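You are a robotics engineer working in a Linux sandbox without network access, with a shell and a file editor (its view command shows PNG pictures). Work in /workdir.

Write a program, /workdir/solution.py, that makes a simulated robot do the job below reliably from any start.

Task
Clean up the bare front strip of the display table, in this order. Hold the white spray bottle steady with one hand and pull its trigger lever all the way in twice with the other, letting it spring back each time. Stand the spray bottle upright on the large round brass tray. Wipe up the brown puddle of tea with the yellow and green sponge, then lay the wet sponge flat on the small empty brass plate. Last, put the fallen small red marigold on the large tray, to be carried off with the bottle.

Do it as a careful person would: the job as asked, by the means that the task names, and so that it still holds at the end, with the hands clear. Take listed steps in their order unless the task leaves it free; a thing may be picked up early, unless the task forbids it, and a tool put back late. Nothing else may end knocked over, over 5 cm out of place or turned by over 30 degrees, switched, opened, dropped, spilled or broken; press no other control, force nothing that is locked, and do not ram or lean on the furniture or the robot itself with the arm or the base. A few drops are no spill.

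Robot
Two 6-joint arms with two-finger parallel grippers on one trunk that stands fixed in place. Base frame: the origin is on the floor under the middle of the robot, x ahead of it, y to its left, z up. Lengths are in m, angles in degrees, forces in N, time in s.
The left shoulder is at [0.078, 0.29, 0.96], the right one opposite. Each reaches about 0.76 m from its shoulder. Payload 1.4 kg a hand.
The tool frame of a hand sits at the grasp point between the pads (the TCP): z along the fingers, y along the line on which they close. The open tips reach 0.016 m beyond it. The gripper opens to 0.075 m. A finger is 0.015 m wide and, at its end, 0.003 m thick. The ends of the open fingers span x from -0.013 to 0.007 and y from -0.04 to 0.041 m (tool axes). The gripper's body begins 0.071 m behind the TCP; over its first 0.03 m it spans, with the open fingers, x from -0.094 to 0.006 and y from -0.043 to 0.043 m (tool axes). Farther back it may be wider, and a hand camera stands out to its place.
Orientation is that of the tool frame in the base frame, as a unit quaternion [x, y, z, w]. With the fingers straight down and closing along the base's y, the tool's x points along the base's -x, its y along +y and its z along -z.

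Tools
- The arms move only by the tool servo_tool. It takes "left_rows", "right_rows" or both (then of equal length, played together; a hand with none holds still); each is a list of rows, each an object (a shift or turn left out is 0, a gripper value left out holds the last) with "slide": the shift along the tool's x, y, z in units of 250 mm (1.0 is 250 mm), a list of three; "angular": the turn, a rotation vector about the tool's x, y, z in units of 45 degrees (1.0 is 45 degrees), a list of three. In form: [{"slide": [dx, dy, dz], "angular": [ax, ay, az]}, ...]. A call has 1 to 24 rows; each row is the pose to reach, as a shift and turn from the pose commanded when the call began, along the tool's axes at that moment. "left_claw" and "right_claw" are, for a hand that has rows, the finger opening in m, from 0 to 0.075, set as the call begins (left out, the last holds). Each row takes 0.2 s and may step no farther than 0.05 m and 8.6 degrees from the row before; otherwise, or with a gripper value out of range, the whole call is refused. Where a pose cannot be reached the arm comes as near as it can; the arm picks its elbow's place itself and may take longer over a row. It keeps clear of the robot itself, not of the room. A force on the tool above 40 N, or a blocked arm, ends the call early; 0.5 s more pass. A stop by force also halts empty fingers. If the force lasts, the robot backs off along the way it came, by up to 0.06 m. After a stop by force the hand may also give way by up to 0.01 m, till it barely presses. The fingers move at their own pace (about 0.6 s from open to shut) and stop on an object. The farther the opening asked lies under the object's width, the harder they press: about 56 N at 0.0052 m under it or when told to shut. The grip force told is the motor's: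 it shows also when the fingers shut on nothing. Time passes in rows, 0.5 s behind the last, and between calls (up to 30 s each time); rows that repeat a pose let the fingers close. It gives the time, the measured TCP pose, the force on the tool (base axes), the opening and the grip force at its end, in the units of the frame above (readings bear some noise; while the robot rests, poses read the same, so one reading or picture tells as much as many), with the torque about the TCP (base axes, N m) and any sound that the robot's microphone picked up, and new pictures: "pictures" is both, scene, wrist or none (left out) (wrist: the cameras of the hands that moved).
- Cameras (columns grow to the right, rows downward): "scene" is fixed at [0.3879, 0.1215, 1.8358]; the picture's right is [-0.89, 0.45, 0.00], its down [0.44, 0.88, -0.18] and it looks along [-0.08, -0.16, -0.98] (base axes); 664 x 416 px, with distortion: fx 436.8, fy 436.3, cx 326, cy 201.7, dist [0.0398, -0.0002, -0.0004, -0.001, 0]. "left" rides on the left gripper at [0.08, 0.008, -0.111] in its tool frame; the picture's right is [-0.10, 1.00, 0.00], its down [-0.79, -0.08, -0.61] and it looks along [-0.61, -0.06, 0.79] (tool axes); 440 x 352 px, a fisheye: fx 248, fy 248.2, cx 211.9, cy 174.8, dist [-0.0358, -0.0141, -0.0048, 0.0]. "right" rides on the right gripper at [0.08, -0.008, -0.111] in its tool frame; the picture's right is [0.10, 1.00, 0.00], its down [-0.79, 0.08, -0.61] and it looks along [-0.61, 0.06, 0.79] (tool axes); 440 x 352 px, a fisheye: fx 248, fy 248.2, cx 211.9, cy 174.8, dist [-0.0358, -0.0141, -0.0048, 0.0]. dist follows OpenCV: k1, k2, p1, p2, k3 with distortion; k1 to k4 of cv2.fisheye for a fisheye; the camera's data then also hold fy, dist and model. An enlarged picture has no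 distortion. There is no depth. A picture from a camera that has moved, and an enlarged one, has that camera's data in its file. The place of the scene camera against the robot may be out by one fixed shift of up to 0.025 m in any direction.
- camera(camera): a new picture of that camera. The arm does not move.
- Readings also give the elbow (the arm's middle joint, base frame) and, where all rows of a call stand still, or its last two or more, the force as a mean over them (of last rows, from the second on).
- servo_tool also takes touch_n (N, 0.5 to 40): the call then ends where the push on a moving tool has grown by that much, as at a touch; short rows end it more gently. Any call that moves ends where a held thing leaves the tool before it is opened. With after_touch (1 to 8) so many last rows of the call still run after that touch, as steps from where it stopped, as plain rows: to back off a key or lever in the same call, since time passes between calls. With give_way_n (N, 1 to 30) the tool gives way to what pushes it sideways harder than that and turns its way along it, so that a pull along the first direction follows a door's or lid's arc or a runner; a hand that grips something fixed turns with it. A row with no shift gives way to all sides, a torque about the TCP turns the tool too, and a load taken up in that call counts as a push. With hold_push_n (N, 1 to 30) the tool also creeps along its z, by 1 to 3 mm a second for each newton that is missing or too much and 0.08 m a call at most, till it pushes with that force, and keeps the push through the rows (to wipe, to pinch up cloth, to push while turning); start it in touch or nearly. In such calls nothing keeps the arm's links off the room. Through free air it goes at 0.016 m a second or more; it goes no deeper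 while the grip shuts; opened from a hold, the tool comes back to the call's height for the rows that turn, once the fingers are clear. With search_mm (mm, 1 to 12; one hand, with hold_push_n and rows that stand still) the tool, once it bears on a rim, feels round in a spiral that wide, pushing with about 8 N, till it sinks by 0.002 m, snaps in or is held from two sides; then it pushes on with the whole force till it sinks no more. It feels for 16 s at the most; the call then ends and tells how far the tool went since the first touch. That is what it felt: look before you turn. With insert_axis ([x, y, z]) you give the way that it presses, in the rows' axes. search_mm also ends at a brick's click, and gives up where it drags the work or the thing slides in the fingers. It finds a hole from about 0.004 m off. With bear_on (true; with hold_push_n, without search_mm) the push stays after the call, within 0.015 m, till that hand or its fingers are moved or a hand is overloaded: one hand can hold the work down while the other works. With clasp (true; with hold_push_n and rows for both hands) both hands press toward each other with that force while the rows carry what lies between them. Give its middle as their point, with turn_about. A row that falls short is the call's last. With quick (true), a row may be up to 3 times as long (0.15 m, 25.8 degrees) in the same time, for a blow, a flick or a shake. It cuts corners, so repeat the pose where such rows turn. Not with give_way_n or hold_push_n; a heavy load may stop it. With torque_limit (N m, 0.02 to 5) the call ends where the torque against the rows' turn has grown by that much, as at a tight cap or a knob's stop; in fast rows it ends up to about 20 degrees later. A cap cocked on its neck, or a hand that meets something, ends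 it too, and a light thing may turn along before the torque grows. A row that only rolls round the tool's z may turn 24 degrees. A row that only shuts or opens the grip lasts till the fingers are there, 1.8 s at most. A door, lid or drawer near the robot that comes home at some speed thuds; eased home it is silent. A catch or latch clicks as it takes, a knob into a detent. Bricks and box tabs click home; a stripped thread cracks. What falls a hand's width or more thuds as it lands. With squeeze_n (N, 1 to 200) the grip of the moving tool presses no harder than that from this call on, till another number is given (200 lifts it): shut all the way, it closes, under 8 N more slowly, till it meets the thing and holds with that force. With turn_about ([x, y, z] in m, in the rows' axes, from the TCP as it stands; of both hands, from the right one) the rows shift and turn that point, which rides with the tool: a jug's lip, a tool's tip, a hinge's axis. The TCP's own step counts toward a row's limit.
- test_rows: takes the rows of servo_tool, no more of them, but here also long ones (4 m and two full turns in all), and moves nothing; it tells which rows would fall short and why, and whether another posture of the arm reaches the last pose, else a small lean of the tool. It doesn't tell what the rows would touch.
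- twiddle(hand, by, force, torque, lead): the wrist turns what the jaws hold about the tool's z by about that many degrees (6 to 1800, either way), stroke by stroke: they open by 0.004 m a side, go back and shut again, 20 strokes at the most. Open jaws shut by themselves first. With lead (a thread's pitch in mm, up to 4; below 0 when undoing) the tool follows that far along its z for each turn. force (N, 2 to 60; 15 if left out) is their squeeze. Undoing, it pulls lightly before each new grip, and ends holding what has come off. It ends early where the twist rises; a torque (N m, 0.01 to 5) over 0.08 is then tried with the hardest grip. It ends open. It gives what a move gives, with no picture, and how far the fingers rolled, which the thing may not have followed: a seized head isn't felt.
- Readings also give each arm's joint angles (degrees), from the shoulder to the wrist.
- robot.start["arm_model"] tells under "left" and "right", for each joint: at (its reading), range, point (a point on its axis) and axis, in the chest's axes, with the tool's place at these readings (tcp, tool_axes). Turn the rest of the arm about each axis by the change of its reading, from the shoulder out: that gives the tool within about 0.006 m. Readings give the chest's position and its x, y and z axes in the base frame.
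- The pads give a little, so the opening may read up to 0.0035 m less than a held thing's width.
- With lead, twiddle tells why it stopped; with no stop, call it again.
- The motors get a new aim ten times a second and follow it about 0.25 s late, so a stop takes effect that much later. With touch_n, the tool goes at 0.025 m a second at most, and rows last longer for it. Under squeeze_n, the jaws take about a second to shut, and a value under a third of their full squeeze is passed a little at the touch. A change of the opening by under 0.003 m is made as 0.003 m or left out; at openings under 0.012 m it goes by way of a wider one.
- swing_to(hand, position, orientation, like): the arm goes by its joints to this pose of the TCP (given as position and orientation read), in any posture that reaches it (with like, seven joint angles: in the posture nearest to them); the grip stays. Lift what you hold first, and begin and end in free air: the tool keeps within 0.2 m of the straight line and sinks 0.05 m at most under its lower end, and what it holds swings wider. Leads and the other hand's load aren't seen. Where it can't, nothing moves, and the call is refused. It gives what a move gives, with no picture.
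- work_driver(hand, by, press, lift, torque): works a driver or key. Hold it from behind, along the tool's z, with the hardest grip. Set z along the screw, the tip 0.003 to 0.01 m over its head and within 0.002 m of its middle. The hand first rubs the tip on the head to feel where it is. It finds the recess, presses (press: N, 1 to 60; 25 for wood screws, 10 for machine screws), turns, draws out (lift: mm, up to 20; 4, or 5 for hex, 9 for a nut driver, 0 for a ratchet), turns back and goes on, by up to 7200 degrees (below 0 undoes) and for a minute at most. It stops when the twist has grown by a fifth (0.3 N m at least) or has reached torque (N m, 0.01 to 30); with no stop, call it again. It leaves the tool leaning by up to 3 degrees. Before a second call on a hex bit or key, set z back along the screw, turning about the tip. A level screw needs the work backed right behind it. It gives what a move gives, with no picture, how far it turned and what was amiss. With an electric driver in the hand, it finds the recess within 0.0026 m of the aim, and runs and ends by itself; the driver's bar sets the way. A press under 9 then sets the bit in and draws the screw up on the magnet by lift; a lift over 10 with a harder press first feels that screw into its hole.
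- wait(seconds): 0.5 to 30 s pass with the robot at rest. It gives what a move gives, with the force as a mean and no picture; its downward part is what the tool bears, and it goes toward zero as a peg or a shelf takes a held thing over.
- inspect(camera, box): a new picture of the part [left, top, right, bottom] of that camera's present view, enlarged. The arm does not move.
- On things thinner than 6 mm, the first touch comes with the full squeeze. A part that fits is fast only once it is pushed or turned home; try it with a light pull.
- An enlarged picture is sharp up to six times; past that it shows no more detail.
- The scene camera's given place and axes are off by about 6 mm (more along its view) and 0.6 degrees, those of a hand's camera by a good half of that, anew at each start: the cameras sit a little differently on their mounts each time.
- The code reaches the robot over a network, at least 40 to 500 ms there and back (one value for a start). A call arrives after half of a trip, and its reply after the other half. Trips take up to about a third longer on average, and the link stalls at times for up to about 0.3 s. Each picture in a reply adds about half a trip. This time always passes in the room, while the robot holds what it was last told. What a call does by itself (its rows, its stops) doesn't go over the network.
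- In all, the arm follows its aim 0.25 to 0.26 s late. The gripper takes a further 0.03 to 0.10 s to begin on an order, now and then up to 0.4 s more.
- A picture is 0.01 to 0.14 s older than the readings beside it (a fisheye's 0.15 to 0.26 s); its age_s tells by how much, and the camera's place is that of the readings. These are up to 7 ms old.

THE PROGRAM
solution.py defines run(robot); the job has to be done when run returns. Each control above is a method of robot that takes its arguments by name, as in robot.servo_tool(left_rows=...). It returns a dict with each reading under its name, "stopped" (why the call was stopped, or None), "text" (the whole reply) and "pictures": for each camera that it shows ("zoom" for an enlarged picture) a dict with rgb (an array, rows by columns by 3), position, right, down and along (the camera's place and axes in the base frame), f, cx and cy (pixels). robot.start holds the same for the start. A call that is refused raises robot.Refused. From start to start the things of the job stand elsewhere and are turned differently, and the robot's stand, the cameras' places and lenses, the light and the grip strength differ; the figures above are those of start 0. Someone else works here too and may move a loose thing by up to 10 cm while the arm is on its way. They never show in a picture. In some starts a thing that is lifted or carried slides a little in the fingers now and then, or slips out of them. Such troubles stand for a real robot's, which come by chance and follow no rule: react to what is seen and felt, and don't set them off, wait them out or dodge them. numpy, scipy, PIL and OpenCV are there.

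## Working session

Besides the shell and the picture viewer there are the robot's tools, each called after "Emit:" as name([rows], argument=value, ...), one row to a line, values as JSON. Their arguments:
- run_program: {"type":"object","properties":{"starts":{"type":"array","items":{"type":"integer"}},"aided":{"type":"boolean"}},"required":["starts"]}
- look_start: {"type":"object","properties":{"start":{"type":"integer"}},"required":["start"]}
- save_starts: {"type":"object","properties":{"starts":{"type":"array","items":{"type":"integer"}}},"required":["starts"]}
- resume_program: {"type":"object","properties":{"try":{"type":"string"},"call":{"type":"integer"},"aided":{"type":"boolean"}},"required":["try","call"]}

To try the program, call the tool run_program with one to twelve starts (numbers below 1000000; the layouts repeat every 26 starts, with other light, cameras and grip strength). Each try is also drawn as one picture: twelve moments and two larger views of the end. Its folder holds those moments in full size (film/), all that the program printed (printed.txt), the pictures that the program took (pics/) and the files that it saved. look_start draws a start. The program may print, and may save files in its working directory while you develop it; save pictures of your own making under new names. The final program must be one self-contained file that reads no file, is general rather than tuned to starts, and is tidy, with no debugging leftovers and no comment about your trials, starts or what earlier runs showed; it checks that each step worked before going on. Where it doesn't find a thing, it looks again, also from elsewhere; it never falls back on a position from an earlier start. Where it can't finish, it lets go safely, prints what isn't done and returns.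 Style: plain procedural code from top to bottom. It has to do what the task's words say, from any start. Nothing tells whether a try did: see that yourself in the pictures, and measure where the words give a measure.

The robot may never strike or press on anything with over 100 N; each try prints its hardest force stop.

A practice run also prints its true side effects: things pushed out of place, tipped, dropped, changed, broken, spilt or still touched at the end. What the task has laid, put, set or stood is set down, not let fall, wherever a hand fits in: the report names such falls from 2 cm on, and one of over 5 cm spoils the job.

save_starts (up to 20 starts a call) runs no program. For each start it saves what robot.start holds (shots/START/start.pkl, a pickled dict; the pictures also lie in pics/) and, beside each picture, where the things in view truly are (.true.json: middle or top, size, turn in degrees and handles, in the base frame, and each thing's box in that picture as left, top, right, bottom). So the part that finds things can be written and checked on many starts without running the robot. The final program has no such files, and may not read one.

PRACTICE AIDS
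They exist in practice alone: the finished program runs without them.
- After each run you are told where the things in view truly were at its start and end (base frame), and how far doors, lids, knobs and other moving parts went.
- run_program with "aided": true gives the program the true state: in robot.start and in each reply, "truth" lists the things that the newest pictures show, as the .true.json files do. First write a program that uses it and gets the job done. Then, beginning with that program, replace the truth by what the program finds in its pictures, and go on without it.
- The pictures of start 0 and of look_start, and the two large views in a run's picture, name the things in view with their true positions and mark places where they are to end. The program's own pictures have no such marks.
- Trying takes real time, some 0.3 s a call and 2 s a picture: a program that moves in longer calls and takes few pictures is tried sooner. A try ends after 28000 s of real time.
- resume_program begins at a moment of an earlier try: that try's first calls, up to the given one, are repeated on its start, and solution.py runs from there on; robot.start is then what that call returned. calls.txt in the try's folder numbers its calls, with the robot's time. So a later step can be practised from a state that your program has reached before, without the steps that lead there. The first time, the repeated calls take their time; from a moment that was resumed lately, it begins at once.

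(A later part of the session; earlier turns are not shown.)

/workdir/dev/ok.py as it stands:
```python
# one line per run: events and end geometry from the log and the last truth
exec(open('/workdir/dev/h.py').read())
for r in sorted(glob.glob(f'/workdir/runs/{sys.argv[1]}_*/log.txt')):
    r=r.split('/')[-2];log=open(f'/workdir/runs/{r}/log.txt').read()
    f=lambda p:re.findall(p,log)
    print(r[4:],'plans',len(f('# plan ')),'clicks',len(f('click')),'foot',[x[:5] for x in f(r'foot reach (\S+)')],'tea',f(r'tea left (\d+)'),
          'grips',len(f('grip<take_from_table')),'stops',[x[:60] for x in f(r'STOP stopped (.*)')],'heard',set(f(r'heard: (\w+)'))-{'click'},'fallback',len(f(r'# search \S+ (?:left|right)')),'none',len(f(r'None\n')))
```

Emit:
run_program(starts=[1009,467,427,479,418,450,470,494], aided=true)

```text
start 1009: the program ran to its end; ended at 250 s after 185 calls; force stops 0; side effects: none; picture: runs/051_start1009/film.png
truly, at the start (base frame, m): spray bottle middle [0.601, -0.006, 0.885], turned 102.0 degrees; spray bottle trigger middle [0.608, -0.041, 0.975], turned to -0.0 degrees (shut 0.0, open 20.0); large brass tray middle [0.462, 0.255, 0.76], turned -94.0 degrees; sponge middle [0.41, -0.266, 0.766]; empty brass plate middle [0.569, -0.297, 0.758], turned 103.0 degrees; red marigold middle [0.561, 0.101, 0.762], turned -81.0 degrees
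truly, at the end (base frame, m): spray bottle middle [0.474, 0.271, 0.889], turned 147.0 degrees; spray bottle trigger middle [0.505, 0.251, 0.979], turned to -0.0 degrees (shut 0.0, open 20.0); large brass tray middle [0.462, 0.255, 0.76], turned -94.0 degrees; sponge middle [0.568, -0.299, 0.77]; empty brass plate middle [0.569, -0.297, 0.758], turned 103.0 degrees; red marigold middle [0.435, 0.182, 0.766], turned 0.0 degrees
truly, parts that move: spray bottle trigger turns from 0 (shut) to 20 (open) degrees: -0 at the start, -0 to 20 on the way, -0 at the end; rose-frocked doll rider turns from -70 (shut) to 70 (open) degrees: -0 at the start, -0 to -0 on the way, -0 at the end; blue-frocked doll rider turns from -70 (shut) to 70 (open) degrees: -0 at the start, -0 to -0 on the way, -0 at the end; umbrella ride canopy turns from 0 (shut) to 360 (open) degrees: -0 at the start, -0 to -0 on the way, -0 at the end; black-hatted doll rider turns from -70 (shut) to 70 (open) degrees: 0 at the start, 0 to 0 on the way, 0 at the end; floral-frocked doll rider turns from -70 (shut) to 70 (open) degrees: -0 at the start, -0 to -0 on the way, -0 at the end; canopy tassel turns from -60 (shut) to 60 (open) degrees: 0 at the start, 0 to 0 on the way, 0 at the end; canopy tassel turns from -60 (shut) to 60 (open) degrees: -0 at the start, -0 to -0 on the way, -0 at the end
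The whole job is done.

start 467: the program ran to its end; ended at 322 s after 212 calls; force stops 0; side effects: none; picture: runs/051_start467/film.png
truly, at the start (base frame, m): spray bottle middle [0.578, -0.109, 0.885], turned -160.0 degrees; spray bottle trigger middle [0.613, -0.097, 0.975], turned to -0.0 degrees (shut 0.0, open 20.0); large brass tray middle [0.475, 0.253, 0.76], turned -65.0 degrees; sponge middle [0.406, -0.076, 0.766]; empty brass plate middle [0.553, -0.313, 0.758], turned 35.0 degrees; red marigold middle [0.563, 0.007, 0.762], turned 142.0 degrees
truly, at the end (base frame, m): spray bottle middle [0.486, 0.265, 0.889], turned 146.0 degrees; large brass tray middle [0.475, 0.253, 0.76], turned -65.0 degrees; sponge middle [0.554, -0.313, 0.77]; empty brass plate middle [0.553, -0.313, 0.758], turned 35.0 degrees; red marigold middle [0.441, 0.193, 0.766], turned -141.0 degrees
truly, parts that move: spray bottle trigger turns from 0 (shut) to 20 (open) degrees: -0 at the start, -0 to 20 on the way, -0 at the end; swing switch turns from 0 (shut) to 24 (open) degrees: -0 at the start, -0 to -0 on the way, -0 at the end; umbrella switch turns from 0 (shut) to 24 (open) degrees: -0 at the start, -0 to -0 on the way, -0 at the end; rose-frocked doll rider turns from -70 (shut) to 70 (open) degrees: -0 at the start, -0 to -0 on the way, -0 at the end; blue-frocked doll rider turns from -70 (shut) to 70 (open) degrees: -0 at the start, -0 to -0 on the way, -0 at the end; canopy tassel turns from -60 (shut) to 60 (open) degrees: 0 at the start, 0 to 0 on the way, 0 at the end; umbrella ride canopy turns from 0 (shut) to 360 (open) degrees: -0 at the start, -0 to -0 on the way, -0 at the end; floral-frocked doll rider turns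 from -70 (shut) to 70 (open) degrees: -0 at the start, -0 to -0 on the way, -0 at the end
The whole job is done.

start 427: the program ran to its end; ended at 248 s after 192 calls; force stops 0; side effects: none; picture: runs/051_start427/film.png
truly, at the start (base frame, m): spray bottle middle [0.583, -0.057, 0.885], turned -178.0 degrees; spray bottle trigger middle [0.62, -0.055, 0.975], turned to -0.0 degrees (shut 0.0, open 20.0); large brass tray middle [0.494, 0.349, 0.76], turned -172.0 degrees; sponge middle [0.455, -0.109, 0.766]; empty brass plate middle [0.478, -0.334, 0.758], turned 114.0 degrees; red marigold middle [0.537, 0.125, 0.762], turned 38.0 degrees; yellow sari doll middle [0.697, 0.001, 0.841], turned 90.0 degrees
truly, at the end (base frame, m): spray bottle middle [0.462, 0.313, 0.889], turned 163.0 degrees; spray bottle trigger middle [0.497, 0.302, 0.979], turned to -0.0 degrees (shut 0.0, open 20.0); large brass tray middle [0.494, 0.349, 0.76], turned -172.0 degrees; sponge middle [0.483, -0.334, 0.77]; empty brass plate middle [0.478, -0.334, 0.758], turned 114.0 degrees; red marigold middle [0.47, 0.41, 0.766], turned 35.0 degrees
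truly, parts that move: spray bottle trigger turns from 0 (shut) to 20 (open) degrees: -0 at the start, -0 to 20 on the way, -0 at the end; rose-frocked doll rider turns from -70 (shut) to 70 (open) degrees: -0 at the start, -0 to -0 on the way, -0 at the end; swing switch turns from 0 (shut) to 24 (open) degrees: -0 at the start, -0 to -0 on the way, -0 at the end; canopy tassel turns from -60 (shut) to 60 (open) degrees: 0 at the start, 0 to 0 on the way, 0 at the end; canopy tassel turns from -60 (shut) to 60 (open) degrees: 0 at the start, 0 to 0 on the way, 0 at the end; blue-frocked doll rider turns from -70 (shut) to 70 (open) degrees: -0 at the start, -0 to -0 on the way, -0 at the end; canopy tassel turns from -60 (shut) to 60 (open) degrees: 0 at the start, 0 to 0 on the way, 0 at the end; umbrella ride canopy turns from 0 (shut) to 360 (open) degrees: -0 at the start, -0 to -0 on the way, -0 at the end
The whole job is done.

start 479: the program ran to its end; ended at 243 s after 168 calls; force stops 0; side effects: none; picture: runs/051_start479/film.png
truly, at the start (base frame, m): spray bottle middle [0.583, -0.057, 0.885], turned -178.0 degrees; spray bottle trigger middle [0.62, -0.055, 0.975], turned to -0.0 degrees (shut 0.0, open 20.0); large brass tray middle [0.494, 0.349, 0.76], turned -172.0 degrees; sponge middle [0.455, -0.109, 0.766]; empty brass plate middle [0.478, -0.334, 0.758], turned 114.0 degrees; red marigold middle [0.537, 0.125, 0.762], turned 38.0 degrees; yellow sari doll middle [0.697, 0.001, 0.841], turned 90.0 degrees
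truly, at the end (base frame, m): spray bottle middle [0.478, 0.319, 0.889], turned 164.0 degrees; spray bottle trigger middle [0.513, 0.309, 0.979], turned to -0.0 degrees (shut 0.0, open 20.0); large brass tray middle [0.494, 0.349, 0.76], turned -172.0 degrees; sponge middle [0.483, -0.336, 0.77]; empty brass plate middle [0.478, -0.334, 0.758], turned 114.0 degrees; red marigold middle [0.476, 0.401, 0.766], turned 50.0 degrees
truly, parts that move: spray bottle trigger turns from 0 (shut) to 20 (open) degrees: -0 at the start, -0 to 20 on the way, -0 at the end; rose-frocked doll rider turns from -70 (shut) to 70 (open) degrees: -0 at the start, -0 to -0 on the way, -0 at the end; blue-frocked doll rider turns from -70 (shut) to 70 (open) degrees: -0 at the start, -0 to -0 on the way, -0 at the end; canopy tassel turns from -60 (shut) to 60 (open) degrees: 0 at the start, 0 to 0 on the way, 0 at the end; canopy tassel turns from -60 (shut) to 60 (open) degrees: 0 at the start, 0 to 0 on the way, 0 at the end; swing switch turns from 0 (shut) to 24 (open) degrees: -0 at the start, -0 to -0 on the way, -0 at the end; canopy tassel turns from -60 (shut) to 60 (open) degrees: 0 at the start, 0 to 0 on the way, 0 at the end; umbrella ride canopy turns from 0 (shut) to 360 (open) degrees: -0 at the start, -0 to -0 on the way, -0 at the end
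The whole job is done.

start 418: the program ran to its end; ended at 269 s after 170 calls; force stops 0; side effects: none; picture: runs/051_start418/film.png
truly, at the start (base frame, m): spray bottle middle [0.563, -0.089, 0.885], turned -89.0 degrees; spray bottle trigger middle [0.563, -0.053, 0.975], turned to -0.0 degrees (shut 0.0, open 20.0); large brass tray middle [0.508, 0.255, 0.76], turned -93.0 degrees; sponge middle [0.462, -0.109, 0.766]; empty brass plate middle [0.453, -0.306, 0.758], turned -73.0 degrees; red marigold middle [0.546, 0.08, 0.762], turned -132.0 degrees
truly, at the end (base frame, m): spray bottle middle [0.509, 0.265, 0.889], turned -34.0 degrees; spray bottle trigger middle [0.478, 0.286, 0.979], turned to -0.0 degrees (shut 0.0, open 20.0); large brass tray middle [0.508, 0.255, 0.76], turned -93.0 degrees; sponge middle [0.454, -0.306, 0.77]; empty brass plate middle [0.453, -0.306, 0.758], turned -73.0 degrees; red marigold middle [0.472, 0.178, 0.766], turned -49.0 degrees
truly, parts that move: spray bottle trigger turns from 0 (shut) to 20 (open) degrees: -0 at the start, -0 to 20 on the way, -0 at the end; rose-frocked doll rider turns from -70 (shut) to 70 (open) degrees: -0 at the start, -0 to -0 on the way, -0 at the end; blue-frocked doll rider turns from -70 (shut) to 70 (open) degrees: -0 at the start, -0 to -0 on the way, -0 at the end; umbrella ride canopy turns from 0 (shut) to 360 (open) degrees: -0 at the start, -0 to -0 on the way, -0 at the end; canopy tassel turns from -60 (shut) to 60 (open) degrees: 0 at the start, 0 to 0 on the way, 0 at the end; canopy tassel turns from -60 (shut) to 60 (open) degrees: 0 at the start, 0 to 0 on the way, 0 at the end; swing switch turns from 0 (shut) to 24 (open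) degrees: -0 at the start, -0 to -0 on the way, -0 at the end; blonde doll's right arm turns from 0 (shut) to 130 (open) degrees: 61.5 at the start, 61.5 to 61.5 on the way, 61.5 at the end
The whole job is done.

start 450: the program ran to its end; ended at 226 s after 160 calls; force stops 0; side effects: none; picture: runs/051_start450/film.png
truly, at the start (base frame, m): spray bottle middle [0.491, -0.059, 0.885], turned -162.0 degrees; spray bottle trigger middle [0.526, -0.048, 0.975], turned to -0.0 degrees (shut 0.0, open 20.0); large brass tray middle [0.472, 0.261, 0.76], turned -86.0 degrees; sponge middle [0.344, -0.056, 0.766]; empty brass plate middle [0.368, -0.281, 0.758], turned 166.0 degrees; red marigold middle [0.552, 0.07, 0.762], turned -179.0 degrees; yellow sari doll middle [0.648, 0.051, 0.841], turned 90.0 degrees
truly, at the end (base frame, m): spray bottle middle [0.488, 0.296, 0.889], turned 144.0 degrees; spray bottle trigger middle [0.518, 0.274, 0.979], turned to -0.0 degrees (shut 0.0, open 20.0); large brass tray middle [0.472, 0.261, 0.76], turned -86.0 degrees; sponge middle [0.373, -0.28, 0.77]; empty brass plate middle [0.368, -0.281, 0.758], turned 166.0 degrees; red marigold middle [0.459, 0.195, 0.766], turned -109.0 degrees
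truly, parts that move: spray bottle trigger turns from 0 (shut) to 20 (open) degrees: -0 at the start, -0 to 20 on the way, -0 at the end; swing switch turns from 0 (shut) to 24 (open) degrees: -0 at the start, -0 to -0 on the way, -0 at the end; canopy tassel turns from -60 (shut) to 60 (open) degrees: 0 at the start, 0 to 0 on the way, 0 at the end; canopy tassel turns from -60 (shut) to 60 (open) degrees: 0 at the start, 0 to 0 on the way, 0 at the end; canopy tassel turns from -60 (shut) to 60 (open) degrees: 0 at the start, 0 to 0 on the way, 0 at the end; rose-frocked doll rider turns from -70 (shut) to 70 (open) degrees: -0 at the start, -0 to -0 on the way, -0 at the end; blue-frocked doll rider turns from -70 (shut) to 70 (open) degrees: -0 at the start, -0 to -0 on the way, -0 at the end; blonde doll's right arm turns from 0 (shut) to 130 (open) degrees: 61.5 at the start, 61.5 to 61.5 on the way, 61.5 at the end
The whole job is done.

start 470: the program ran to its end; ended at 210 s after 168 calls; force stops 0; side effects: none; picture: runs/051_start470/film.png
truly, at the start (base frame, m): spray bottle middle [0.563, -0.09, 0.885], turned -89.0 degrees; spray bottle trigger middle [0.563, -0.053, 0.975], turned to -0.0 degrees (shut 0.0, open 20.0); large brass tray middle [0.508, 0.255, 0.76], turned -93.0 degrees; sponge middle [0.462, -0.109, 0.766]; empty brass plate middle [0.453, -0.306, 0.758], turned -73.0 degrees; red marigold middle [0.546, 0.08, 0.762], turned -132.0 degrees; yellow sari doll middle [0.695, 0.051, 0.841], turned 90.0 degrees
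truly, at the end (base frame, m): spray bottle middle [0.516, 0.269, 0.889], turned -34.0 degrees; spray bottle trigger middle [0.485, 0.289, 0.979], turned to -0.0 degrees (shut 0.0, open 20.0); large brass tray middle [0.508, 0.255, 0.76], turned -93.0 degrees; sponge middle [0.453, -0.305, 0.77]; empty brass plate middle [0.453, -0.306, 0.758], turned -73.0 degrees; red marigold middle [0.471, 0.178, 0.766], turned -49.0 degrees
truly, parts that move: spray bottle trigger turns from 0 (shut) to 20 (open) degrees: -0 at the start, -0 to 20 on the way, -0 at the end; rose-frocked doll rider turns from -70 (shut) to 70 (open) degrees: -0 at the start, -0 to -0 on the way, -0 at the end; blue-frocked doll rider turns from -70 (shut) to 70 (open) degrees: -0 at the start, -0 to -0 on the way, -0 at the end; umbrella ride canopy turns from 0 (shut) to 360 (open) degrees: -0 at the start, -0 to -0 on the way, -0 at the end; canopy tassel turns from -60 (shut) to 60 (open) degrees: 0 at the start, 0 to 0 on the way, 0 at the end; canopy tassel turns from -60 (shut) to 60 (open) degrees: 0 at the start, 0 to 0 on the way, 0 at the end; swing switch turns from 0 (shut) to 24 (open) degrees: -0 at the start, -0 to -0 on the way, -0 at the end; blonde doll's right arm turns from 0 (shut) to 130 (open) degrees: 61.5 at the start, 61.5 to 61.5 on the way, 61.5 at the end
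The whole job is done.

start 494: the program ran to its end; ended at 293 s after 208 calls; force stops 0; side effects: none; picture: runs/051_start494/film.png
truly, at the start (base frame, m): spray bottle middle [0.498, -0.168, 0.885], turned -98.0 degrees; spray bottle trigger middle [0.503, -0.131, 0.975], turned to -0.0 degrees (shut 0.0, open 20.0); large brass tray middle [0.441, 0.246, 0.76], turned 166.0 degrees; sponge middle [0.392, -0.143, 0.766]; empty brass plate middle [0.41, -0.361, 0.758], turned -59.0 degrees; red marigold middle [0.413, 0.058, 0.762], turned -113.0 degrees; clay dancer figurine middle [0.641, 0.287, 0.823], turned 2.0 degrees; yellow sari doll middle [0.655, -0.049, 0.841], turned 90.0 degrees
truly, at the end (base frame, m): spray bottle middle [0.448, 0.24, 0.889], turned 141.0 degrees; spray bottle trigger middle [0.477, 0.217, 0.979], turned to -0.0 degrees (shut 0.0, open 20.0); large brass tray middle [0.441, 0.246, 0.76], turned 166.0 degrees; sponge middle [0.409, -0.363, 0.77]; empty brass plate middle [0.41, -0.361, 0.758], turned -59.0 degrees; red marigold middle [0.385, 0.184, 0.766], turned -25.0 degrees
truly, parts that move: spray bottle trigger turns from 0 (shut) to 20 (open) degrees: -0 at the start, -0 to 20 on the way, -0 at the end; swing switch turns from 0 (shut) to 24 (open) degrees: -0 at the start, -0 to -0 on the way, -0 at the end; umbrella switch turns from 0 (shut) to 24 (open) degrees: -0 at the start, -0 to -0 on the way, -0 at the end; carousel switch turns from 0 (shut) to 24 (open) degrees: -0 at the start, -0 to -0 on the way, -0 at the end; lights switch turns from 0 (shut) to 24 (open) degrees: 24 at the start, 24 to 24 on the way, 24 at the end; blonde doll's left arm turns from 0 (shut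) to 130 (open) degrees: 6 at the start, 6 to 6 on the way, 6 at the end; blonde doll's right arm turns from 0 (shut) to 130 (open) degrees: 61.5 at the start, 61.5 to 61.5 on the way, 61.5 at the end; speed dial turns from 0 (shut) to 120 (open) degrees: 60 at the start, 60 to 60 on the way, 60 at the end
The whole job is done.
```

```bash
cd /workdir && python3 dev/ok.py 051 | cut -c1-200; for s in 427 479 450; do echo == $s; grep -E "grip<take_bottle|shift|lead_bottle|goal|tray again|release|foot reach|# plan|find_tray" runs/051_start$s/log.txt | cut -c1-165 | head -21; done
```

```text
start1009 plans 2 clicks 2 foot ['0.344', '0.066', '0.065'] tea ['0'] grips 2 stops ['in row 8 (left hand): the held thing left the tool; the comm'] heard set() fallback 0 none 0
start418 plans 1 clicks 2 foot ['0.058', '0.058'] tea ['0'] grips 2 stops ['in row 3 (right hand): the held thing left the tool; the com'] heard set() fallback 0 none 0
start427 plans 2 clicks 2 foot ['0.478', '0.097', '0.097'] tea ['0'] grips 2 stops ['in row 8 (left hand): the held thing left the tool; the comm', 'in row 24 (left hand): the arm was blocked; the com
start450 plans 1 clicks 2 foot ['0.085', '0.085'] tea ['0'] grips 2 stops [] heard set() fallback 0 none 0
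start467 plans 2 clicks 2 foot ['0.067', '0.058'] tea ['0'] grips 2 stops [] heard set() fallback 2 none 16
start470 plans 1 clicks 2 foot ['0.06', '0.059'] tea ['0'] grips 2 stops [] heard set() fallback 0 none 0
start479 plans 1 clicks 2 foot ['0.077', '0.077'] tea ['0'] grips 2 stops ['in row 24 (left hand): the arm was blocked; the commanded po'] heard set() fallback 2 none 4
start494 plans 2 clicks 2 foot ['0.055', '0.056'] tea ['101', '0'] grips 2 stops [] heard set() fallback 0 none 0
== 427
   # search find_tray scene {place=[0.4924 0.3455 0.77  ] yaw=-1.198e-06 lean=[0. 0.] match=0.9179}
   # plan (left 1.341 15)
20 grip<take_bottle l n6 at [ 0.5849 -0.0742  1.039 ] err [0.9 1.9 1.6] sag [2 2 8] az 1.4 p 15.0 r -6.1 F [-3.1, 4.0, -0.2] gap 0.0238 57.2
   # shift left [-0.0035 -0.0087  0.    ]
22 lead_bottle<spin_bottle l n15 at [ 0.5937 -0.0704  1.0468] err [ 8.6  6.5 -0.6] sag [10  9  8] az -33.8 p 13.7 r -3.8 F [1.9, -1.2, 1.3] gap 0.0238 57.0
23 note<lead_bottle camera scene T:spray [0.594, -0.053, 0.886] y148.0 t3 z0.749 trig -0.0
   # goal [0.4927 0.3449 1.0045] -24.01
52 lead_bottle<carry_to_tray l n24 at [ 0.5916 -0.0749  1.1857] err [  89.9 -420.9   37.8] sag [  82 -416   45] az -36.4 p -2.0 r -5.0 F [-1.7, 0.4, -1.3] gap 0.0 42
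53 note<lead_bottle camera scene T:spray [0.585, -0.073, 0.886] y145.0 t2 z0.749 trig -0.0
   # release [-10.2658 -13.4527   1.4329] [ 0.6456 -0.1153  0.9365]
55 let_go<release_bottle l n6 at [ 0.5052 -0.0119  1.1806] err [ 2.2 -2.2 -5.5] sag [ 2 -2 -5] az -36.4 p -1.1 r -4.9 F [5.8, -5.1, 3.6] gap 0.0748 0.1
   # search find_tray scene {place=[0.4923 0.3454 0.77  ] yaw=-5.599e-06 lean=[0. 0.] match=0.9173}
   # foot reach 0.4782
   # plan (left -34.89 15)
74 grip<take_bottle l n6 at [ 0.584  -0.0923  1.053 ] err [ 1.3  1.5 -0.2] sag [1 1 7] az -34.8 p 15.1 r -1.7 F [-2.6, 2.1, -0.3] gap 0.0238 57.2
   # shift left [-0.0091 -0.0122  0.    ]
76 lead_bottle<spin_bottle l n8 at [ 0.5847 -0.0907  1.0533] err [-0.4  1.2 -6.3] sag [1 2 0] az -35.7 p 15.4 r -1.8 F [-3.9, 1.9, -1.8] gap 0.0238 57.6
77 note<lead_bottle camera scene T:spray [0.586, -0.071, 0.885] y145.0 t1 z0.75 trig -0.0
   # goal [0.4871 0.3414 1.0185] -24.01
79 lead_bottle<carry_to_tray l n24 at [0.489  0.3406 1.0484] err [  -6.8    4.1 -110.3] sag [ -14    4 -107] az -21.7 p 22.0 r -5.0 F [-1.4, 0.0, -6.3] gap 0.0238 56
80 note<lead_bottle camera scene T:spray [0.463, 0.326, 0.893] y159.0 t9 z0.75 trig -0.0
== 479
   # search find_tray scene {place=[0.4899 0.3666 0.7701] yaw=-4.556e-06 lean=[0. 0.] match=0.8706}
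   # plan (left 1.924 15)
21 grip<take_bottle l n6 at [ 0.5825 -0.0732  1.0401] err [0.9 0.6 0.4] sag [5 1 9] az 2.1 p 14.8 r -5.8 F [-5.9, 4.8, -0.5] gap 0.0238 57.0
   # shift left [-0.0061 -0.0274  0.    ]
23 lead_bottle<spin_bottle l n15 at [ 0.5947 -0.0692  1.0482] err [ 8.8  7.2 -1.3] sag [14  9  8] az -33.8 p 13.9 r -3.2 F [2.1, -1.4, 1.1] gap 0.0238 57.1
24 note<lead_bottle camera scene T:spray [0.595, -0.051, 0.887] y148.0 t3 z0.749 trig -0.0
   # goal [0.4876 0.3477 1.0056] -21.2
51 lead_bottle<carry_to_tray l n24 at [0.4964 0.3489 1.0466] err [  -5.3   -0.7 -106.3] sag [ -8   5 -97] az -19.1 p 20.2 r -4.1 F [0.5, 0.1, -3.9] gap 0.0236 57.4 S
52 note<lead_bottle camera scene T:spray [0.478, 0.334, 0.892] y162.0 t8 z0.75 trig -0.0
   # release [ 0.363   5.3882 -0.3092] [0.4647 0.3533 0.7905]
53 release_bottle<do_bottle l n3 at [0.4776 0.3504 1.0482] err [ 5.4 -0.2 11.1] sag [ 5  0 11] az -19.4 p 13.3 r -2.6 F [3.4, 1.9, 1.0] gap 0.0238 56.7
54 note<release_bottle camera scene T:spray [0.478, 0.333, 0.89] y162.0 t5 z0.752 trig -0.0
   # release [-0.5577 -1.5792  0.0765] [0.4772 0.3505 0.7901]
56 let_go<release_bottle l n6 at [0.3823 0.3888 1.0543] err [2.8 0.7 2.9] sag [14  2 17] az -20.3 p 9.3 r -0.0 F [2.9, 1.6, 0.7] gap 0.0748 0.1
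   # search find_tray scene {place=[0.4905 0.3667 0.7701] yaw=-8.725e-06 lean=[0. 0.] match=0.8533}
   # foot reach 0.07727
   # shift right [-0.003  -0.0123  0.    ]
   # search find_tray scene {place=[0.4902 0.3665 0.7701] yaw=1.882e-05 lean=[0. 0.] match=0.8417}
   # shift left [ 0.0032 -0.0289  0.    ]
   # search find_tray scene {place=[0.4903 0.3664 0.7701] yaw=6.91e-06 lean=[0. 0.] match=0.8384}
   # search find_tray scene {place=[0.4903 0.3664 0.77  ] yaw=-2.788e-05 lean=[0. 0.] match=0.8398}
== 450
   # search find_tray scene {place=[0.4785 0.2567 0.7701] yaw=-7.604e-08 lean=[0. 0.] match=0.8822}
   # plan (left 6.118 25)
25 grip<take_bottle l n6 at [ 0.5169 -0.045   0.9973] err [ 0.2  0.1 -0.4] sag [-1 -1  6] az 6.0 p 24.8 r 4.9 F [-0.4, 1.0, 0.7] gap 0.024 53.0
   # shift left [ 0.0118  0.0224 -0.    ]
27 lead_bottle<spin_bottle l n16 at [ 0.5097 -0.0603  0.9929] err [ -4.8  -8.8 -10. ] sag [ -6 -10  -4] az -38.9 p 25.2 r 1.8 F [-0.4, -1.7, 0.9] gap 0.024 53.4
28 note<lead_bottle camera scene T:spray [0.487, -0.06, 0.886] y141.0 t1 z0.75 trig -0.0
   # goal [0.4959 0.2863 0.9628] -35.91
53 lead_bottle<carry_to_tray l n24 at [0.5023 0.2811 1.036 ] err [-21.    9.5 -46. ] sag [-16   3 -58] az -36.0 p 24.8 r 1.5 F [-4.3, -1.3, -10.0] gap 0.024 53.1
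54 note<lead_bottle camera scene T:spray [0.484, 0.293, 0.926] y145.0 t2 z0.79 trig -0.0
   # tray again {place=[0.4792 0.256  0.77  ] yaw=2.741e-05 lean=[ 0. -0.] match=0.8147}
56 lead_bottle<carry_to_tray l n20 at [0.5023 0.2808 0.998 ] err [34.5 -1.1 52.1] sag [ 0 -1 -1] az -36.2 p 25.0 r 1.1 F [-2.1, -0.5, -2.6] gap 0.024 52.3
57 note<lead_bottle camera scene T:spray [0.485, 0.293, 0.89] y144.0 t2 z0.753 trig -0.0
   # release [-0.0064  0.0369  0.0005] [0.4957 0.2855 0.74  ]
59 let_go<release_bottle l n6 at [0.4182 0.3495 0.9992] err [ 3.8  2.6 -0. ] sag [5 3 0] az -36.2 p 25.3 r 1.5 F [2.2, -0.8, -1.1] gap 0.0751 0.1
   # search find_tray scene {place=[0.4787 0.2562 0.7701] yaw=2.146e-05 lean=[ 0. -0.] match=0.8366}
   # foot reach 0.08516
   # shift right [-0.0118  0.0084  0.    ]
   # search find_tray scene {place=[0.4786 0.2561 0.7701] yaw=1.474e-05 lean=[ 0. -0.] match=0.8347}
   # shift left [ 0.0015  0.0099 -0.    ]
   # search find_tray scene {place=[0.4785 0.2563 0.7701] yaw=3.586e-06 lean=[ 0. -0.] match=0.8313}
   # search find_tray scene {place=[0.4786 0.2563 0.7701] yaw=-1.002e-05 lean=[0. 0.] match=0.8302}
```

```bash
cd /workdir && cat > dev/t60.py <<'EOF'
import re,glob,numpy as np,sys
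R=[]
for f in sorted(glob.glob('/workdir/runs/*/log.txt')):
    r=f.split('/')[-2]
    if int(r[:3])<int(sys.argv[1]): continue
    s=int(r[9:]);t=open(f).read()
    for m in re.finditer(r'# goal \[(.*?)\] (\S+)\n\d+ lead_bottle<carry_to_tray l n(\d+) at \[(.*?)\] err \[(.*?)\] sag \[(.*?)\] az (\S+) p (\S+) r (\S+) F \[(.*?)\] gap (\S+) (\S+)(.*)\n.*?T:spray \[(.*?)\] y\S+ t(\d+) z(\S+)',t):
        g=np.array(m[1].split(),float);at=np.array(m[4].split(),float);sag=np.array(m[6].split(),float)
        pl=re.findall(r'# plan \(left \S+ (\d+)\)',t[:m.start()])
        R.append((s%26,r,int(pl[-1]) if pl else 0,int(m[3]),round(1000*(at[2]-g[2]-0.074)),int(sag[2]),float(m[8]),float(m[10].split(',')[2]),float(m[11]),float(m[12]),int(m[15]),round(1000*(float(m[16])-0.75)),'STOP '+m[13][20:45] if 'STOP' in m[13] else ''))
for l in range(26):
    print(l,' | '.join(f"{r[1][9:]} p{r[2]} dz{r[4]} sag{r[5]} foot{r[11]} t{r[10]}"+(' SLIP' if r[8]<0.01 else ' BLOCK' if r[12] else '') for r in R if r[0]==l))
EOF
python3 dev/t60.py 28
```

```text
0 156 p15 dz-4 sag-58 foot39 t1 | 182 p15 dz4 sag-52 foot45 t3 | 494 p15 dz5 sag-52 foot46 t3
1 183 p25 dz5 sag-53 foot43 t2 | 261 p25 dz87 sag30 foot0 t0 SLIP | 261 p25 dz2 sag-54 foot29 t5
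2 158 p15 dz0 sag-68 foot38 t1 | 184 p15 dz0 sag-65 foot39 t1 | 418 p15 dz-1 sag-66 foot39 t1 | 470 p15 dz-4 sag-69 foot35 t1
3 185 p25 dz6 sag-49 foot46 t2 | 289 p25 dz4 sag-51 foot43 t2
4 160 p15 dz3 sag-59 foot41 t1 | 186 p15 dz3 sag-57 foot40 t1 | 290 p15 dz-1 sag-58 foot35 t1
5 161 p25 dz1 sag-54 foot41 t0 | 187 p25 dz3 sag-48 foot43 t1
6 162 p25 dz-1 sag-51 foot31 t2
7 163 p15 dz-2 sag-66 foot35 t1
8 164 p25 dz0 sag-58 foot35 t3 | 450 p25 dz-1 sag-58 foot40 t2
9 165 p15 dz-3 sag-66 foot36 t1 | 243 p15 dz-1 sag-61 foot38 t1
10 166 p25 dz3 sag-49 foot44 t2
11 141 p15 dz3 sag-60 foot38 t4 | 167 p15 dz5 sag-60 foot39 t4 | 427 p15 dz107 sag45 foot-1 t2 SLIP | 427 p15 dz-44 sag-107 foot0 t9 BLOCK | 479 p15 dz-33 sag-97 foot0 t8 BLOCK
12 168 p25 dz1 sag-52 foot48 t2 | 168 p25 dz0 sag-54 foot42 t3 | 246 p25 dz2 sag-52 foot48 t3
13 169 p25 dz2 sag-55 foot35 t4
14 170 p25 dz2 sag-52 foot42 t2 | 222 p25 dz2 sag-52 foot42 t2
15 171 p25 dz1 sag-50 foot37 t3 | 301 p25 dz-1 sag-51 foot37 t1
16 172 p25 dz-4 sag-59 foot36 t1
17 173 p25 dz-2 sag-48 foot40 t1
18 148 p15 dz-1 sag-63 foot37 t1 | 174 p25 dz-2 sag-62 foot36 t1 | 174 p15 dz-2 sag-64 foot35 t2 | 174 p15 dz2 sag-60 foot39 t1
19 149 p25 dz0 sag-53 foot40 t4 | 149 p25 dz-2 sag-55 foot36 t4 | 175 p25 dz86 sag30 foot0 t0 SLIP | 175 p25 dz-1 sag-57 foot30 t6
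20 150 p25 dz-5 sag-60 foot33 t1 | 176 p25 dz-2 sag-57 foot35 t1 | 202 p25 dz-3 sag-57 foot35 t2 | 202 p25 dz-1 sag-56 foot36 t1
21 151 p15 dz6 sag-57 foot45 t1 | 177 p15 dz9 sag-50 foot44 t3 | 177 p15 dz5 sag-58 foot43 t1 | 203 p15 dz5 sag-59 foot44 t1 | 1009 p25 dz4 sag-55 foot43 t10 | 1009 p25 dz6 sag-53 foot53 t2 | 1009 p15 dz107 sag45 foot0 t0 SLIP | 1009 p25 dz3 sag-56 foot41 t1
22 152 p25 dz93 sag37 foot0 t0 SLIP | 152 p25 dz1 sag-55 foot30 t3 | 178 p25 dz0 sag-56 foot38 t1
23 153 p25 dz-1 sag-53 foot40 t1 | 179 p25 dz-1 sag-51 foot30 t1 | 283 p25 dz-1 sag-51 foot41 t1
24 154 p15 dz-3 sag-63 foot37 t1 | 180 p15 dz2 sag-59 foot42 t1 | 284 p15 dz-1 sag-61 foot38 t1
25 155 p15 dz1 sag-61 foot41 t0 | 181 p15 dz2 sag-60 foot43 t0 | 207 p15 dz2 sag-61 foot42 t0 | 467 p15 dz3 sag-61 foot44 t1
```

```bash
cd /workdir && ls dev | head -100 && wc -l dev/p*.py && cat dev/build.sh && ls runs | tail -12
```

```text
base.py
build.sh
calib.py
cam.py
col.py
collect.py
e1.py
e2.py
e3.py
e4.py
e5.py
e6.py
e7.py
ed.py
final_v1.py
h.py
kin.py
lg.sh
m0.png
m1.png
m2.png
m3.png
m4.png
mk.sh
mont.py
ok.py
p1_motion.py
p2_before.py
p2_vision.py
p3_old.py
p3_task.py
p4_dev.py
p5_resume.py
pics.py
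probe_body.py
reach.py
show.py
sol_dev_a.py
sp.sh
t1.py
t10.py
t11.py
t12.py
t13.py
t14.py
t15.py
t16.py
t17.py
t18.py
t19.py
t2.py
t20.py
t21.py
t22.py
t23.py
t24.py
t25.py
t26.py
t27.py
t28.py
t29.py
t3.py
t30.py
t31.py
t32.py
t33.py
t34.py
t35.py
t36.py
t37.py
t38.py
t39.pkl
t39.py
t4.py
t40.py
t41.py
t5.py
t50.py
t51.npy
t51.py
t52.pkl
t52.py
t53.py
t54.py
t55.py
t56.py
t57.py
t58.py
t59.py
t6.py
t60.py
t7.py
t8.py
t9.py
tab.py
v.png
v_a.png
w.png
x_osc.py
   218 dev/p1_motion.py
   490 dev/p2_before.py
   527 dev/p2_vision.py
   244 dev/p3_old.py
   644 dev/p3_task.py
    80 dev/p4_dev.py
    27 dev/p5_resume.py
     8 dev/pics.py
    24 dev/probe_body.py
  2262 total
#!/bin/bash
# dev build (with logging); "final" strips note(...) lines and the logging wrapper
cd /workdir
if [ "$1" = final ]; then cat dev/p1_motion.py dev/p2_vision.py dev/p3_task.py | grep -v '^ *note(' > solution.py
else cat dev/p1_motion.py dev/p2_vision.py dev/p3_task.py dev/p4_dev.py > solution.py; fi
python3 -m py_compile solution.py && wc -l solution.py
041_start1009
043_start1009
044_start1009
045_start1009
051_start1009
051_start418
051_start427
051_start450
051_start467
051_start470
051_start479
051_start494
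```

```bash
cd /workdir && cat dev/p1_motion.py
```

```text
"""Clean up the front strip of the display table: spray bottle, tea, sponge, marigold.

The fixed camera finds each thing, a hand's camera homes in on it, and the fixed camera checks the outcome."""
import re
from itertools import product

import cv2
import numpy as np
from scipy import ndimage
from scipy.spatial.transform import Rotation

UP = np.array([0.0, 0.0, 1.0])
SIDE = {"left": 1.0, "right": -1.0}
JOINTS = [0, 1, 3, 4, 5, 6]
CAMERA = np.array([0.08, 0.0, -0.111])
CHEST_EDGE = np.array([0.21, 0.0, 0.885])
EASY_REACH = 19
STIFFNESS = np.array([80.0, 80.0, 80.0, 10.0, 10.0, 10.0])
ORANGE, WHITE, LABEL = (255, 0, 0), (0, 255, 0), (0, 0, 255)
TABLE = 0.75
STRIP = 0.30
MARBLE_TINTS, GREY_TINTS, WHITE_TINTS = (0.12, 0.10), (0.04, 0.02), (0.04, 0.03)
COLLAR = 0.219
BOTTLE_WEIGHT = 8.0
DISH_FLOOR = 0.0045
SPONGE = (0.09, 0.06, 0.032)
MARIGOLD_GAP = 0.056
TRAY, PLATE = (0.115, 0.02), (0.072, 0.016)

now = {}  # the latest readings
aim = {}  # each hand's commanded place and axes
room = {}  # what has been found and done so far
shift = {}  # each hand's offset from the fixed camera
mount = {}  # each hand camera's offset from its given place
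balance = {}  # each camera's colour gains


def heading(azimuth):
    return np.array([np.cos(np.radians(azimuth)), np.sin(np.radians(azimuth)), 0.0])


def azimuth_of(vector):
    return np.degrees(np.arctan2(vector[1], vector[0]))


def wrap(angle, period=360.0):
    return (angle + period / 2) % period - period / 2


def turn(degrees):
    """Rotation matrix of a rotation vector given in degrees."""
    return cv2.Rodrigues(np.radians(np.asarray(degrees, float)))[0]


def turn_of(matrix):
    return Rotation.from_matrix(matrix).as_rotvec(degrees=True)


def attitude(azimuth, pitch, roll=0.0):
    """Tool axes with the fingers pointing to `azimuth`, `pitch` below level, closing sideways."""
    along = heading(azimuth) * np.cos(np.radians(pitch)) - UP * np.sin(np.radians(pitch))
    across = heading(azimuth + 90)
    return turn(roll * heading(azimuth)) @ np.column_stack([np.cross(across, along), across, along])


def tool(hand):
    return np.array(now[hand + "_position"]), Rotation.from_quat(now[hand + "_orientation"]).as_matrix()


def joints(hand):
    return np.array(now[hand + "_joint angles"])[JOINTS]


def gap(hand):
    return now[hand + "_finger_gap"]


def forward(hand, angles):
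    """Tool place and axes, and each joint's point and axis, at these joint angles."""
    model = now["arm_model"][hand]
    axes, origin = np.eye(3), np.array(now["chest position"], float)
    points, hinges = [], []
    for angle, index in zip(angles, JOINTS):
        point, hinge = np.array(model["point"][index]), np.array(model["axis"][index])
        points.append(axes @ point + origin)
        hinges.append(axes @ hinge)
        step = turn(hinge * (angle - model["at"][index]))
        origin = origin + axes @ (point - step @ point)
        axes = axes @ step
    return axes @ model["tcp"] + origin, axes @ np.array(model["tool_axes"]).T, np.array(points), np.array(hinges)


def shoulder(hand):
    return np.array(now["arm_model"][hand]["point"][0]) * [1, 1, 0]


def outward(hand, place):
    return azimuth_of(np.asarray(place) - shoulder(hand))


def inverse(hand, place, axes):
    """Joint angles for a pose, and the degrees left to the nearest joint limit (below 0: out of reach)."""
    low, high = np.array(now["arm_model"][hand]["range"])[JOINTS].T
    angles = np.array([-SIDE[hand] * outward(hand, place - 0.15 * axes[:, 2]), 30, 80, 20, 90, 0.0])
    for _ in range(40):
        at, at_axes, points, hinges = forward(hand, angles)
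        error = np.r_[place - at, 0.2 * np.radians(turn_of(axes @ at_axes.T))]
        if np.linalg.norm(error) < 3e-4:
            straight_elbow = (angles[2] - 25) / 2
            return angles, min((angles - low).min(), (high - angles).min(), straight_elbow)
        jacobian = np.vstack([np.cross(hinges, at - points).T, 0.2 * hinges.T])
        step = np.degrees(jacobian.T @ np.linalg.solve(jacobian @ jacobian.T + 1e-4 * np.eye(6), error))
        angles = np.clip(angles + step * min(1, 25 / np.abs(step).max()), low, high)
    return angles, -5 - 500 * np.linalg.norm(error)


def leeway(hand, place, axes):
    """Degrees left to a joint limit, or millimetres between the hand's camera and the chest if that is less."""
    ahead, _, above = place + axes @ CAMERA - CHEST_EDGE
    return min(inverse(hand, place, axes)[1], 1000 * max(ahead, above))


def braced(hand, place, axes, load):
    """The pose to command so that the soft joints come to (place, axes) with `load` newtons hanging there."""
    angles = inverse(hand, place, axes)[0]
    at, at_axes, points, hinges = forward(hand, angles)
    lifted = forward(hand, angles + np.degrees(np.cross(hinges, at - points) @ (load * UP) / STIFFNESS))
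    return place + lifted[0] - at, lifted[1] @ at_axes.T @ axes


def line(start, end, step, angle):
    way, twist = end[0] - start[0], turn_of(start[1].T @ end[1])
    count = int(max(1, np.ceil(np.linalg.norm(way) / step), np.ceil(np.linalg.norm(twist) / angle)))
    return [(start[0] + way * part, start[1] @ turn(twist * part)) for part in np.arange(1, count + 1) / count]


def command(robot, hand, waypoints, step=0.02, angle=6.0, claw=None, **options):
    """Lead the commanded pose straight through (place, axes) waypoints. True unless the robot stopped on the way."""
    poses = []
    for start, end in zip([aim[hand], *waypoints], waypoints):
        poses += line(start, end, step, angle)
    if claw is not None:
        options[hand + "_claw"] = claw
    while poses:
        origin, frame = aim[hand]
        options[hand + "_rows"] = [{"slide": (frame.T @ (place - origin) / 0.25).tolist(),
                                    "angular": (turn_of(frame.T @ axes) / 45).tolist()} for place, axes in poses[:24]]
        now.update({"heard": None, **robot.servo_tool(**options)})
        if now["stopped"]:
            aim[hand] = tool(hand)
            return False
        short = re.search(r"out of reach.*?row (\d+)", now["text"])
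        played = int(short[1]) if short else len(poses[:24])
        aim[hand], poses = poses[played - 1], poses[played:]
        if short and not poses:
            aim[hand] = tool(hand)
    return True


def move(robot, hand, place, axes=None, **options):
    """Move by what lies between the measured pose and the goal, so that a steady sag is carried along."""
    at, at_axes = tool(hand)
    goal_axes = aim[hand][1] if axes is None else axes @ at_axes.T @ aim[hand][1]
    return command(robot, hand, [(aim[hand][0] + place - at, goal_axes)], **options)


def settle(robot, hand, place, axes, within=0.002, tries=4, step=0.015, **options):
    """Move, then correct what joint friction and the load have left over; ease off where something is in the way."""
    if leeway(hand, place, axes) < -10:
        return False
    for _ in range(tries):
        if not move(robot, hand, place, axes, step=step, **options):
            return False
        if np.linalg.norm(tool(hand)[0] - place) < within:
            break
        if np.linalg.norm(tool(hand)[0] - aim[hand][0]) > 0.025:
            command(robot, hand, [((aim[hand][0] + 2 * tool(hand)[0]) / 3, aim[hand][1])])
            break
    return not now["stopped"] and np.linalg.norm(tool(hand)[0] - place) < 0.02


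def grip(robot, hand, opening, rows=5, **options):
    return command(robot, hand, [aim[hand]] * rows, claw=opening, **options)


def sweep(robot, hand, waypoints, **options):
    """Move through joint-space waypoints."""
    aim[hand], angles = tool(hand), joints(hand)
    poses = [forward(hand, angles)[:2]]
    for target in waypoints:
        fine = [forward(hand, angles + (target - angles) * part)[:2] for part in np.linspace(0, 1, 121)]
        for before, pose in zip(fine, fine[1:]):
            if np.linalg.norm(pose[0] - poses[-1][0]) > 0.04 or np.linalg.norm(turn_of(poses[-1][1].T @ pose[1])) > 8:
                poses.append(before)
        poses.append(fine[-1])
        angles = target
    return command(robot, hand, poses[1:], 0.042, 8.2, **options)


def folded(hand, azimuth):
    """Joint angles with the hand drawn in and high, clear of all that stands on the table."""
    return inverse(hand, shoulder(hand) + 0.21 * heading(azimuth) + 1.07 * UP, attitude(azimuth, 60))[0]


def fold_to(robot, hand, azimuth, beyond=(), **options):
    facing = -SIDE[hand] * joints(hand)[0]
    return sweep(robot, hand, [folded(hand, facing), folded(hand, azimuth), *beyond], **options)


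def park(robot, hand):
    return fold_to(robot, hand, 65 * SIDE[hand])


def reach(robot, hand, place, axes, rise, **options):
    """Draw the arm in, swing it round and come down to the pose from `rise` above it."""
    angles = inverse(hand, place, axes)[0]
    above = inverse(hand, place + rise * UP, axes)[0]
    return fold_to(robot, hand, -SIDE[hand] * angles[0], [above, angles], **options)
```

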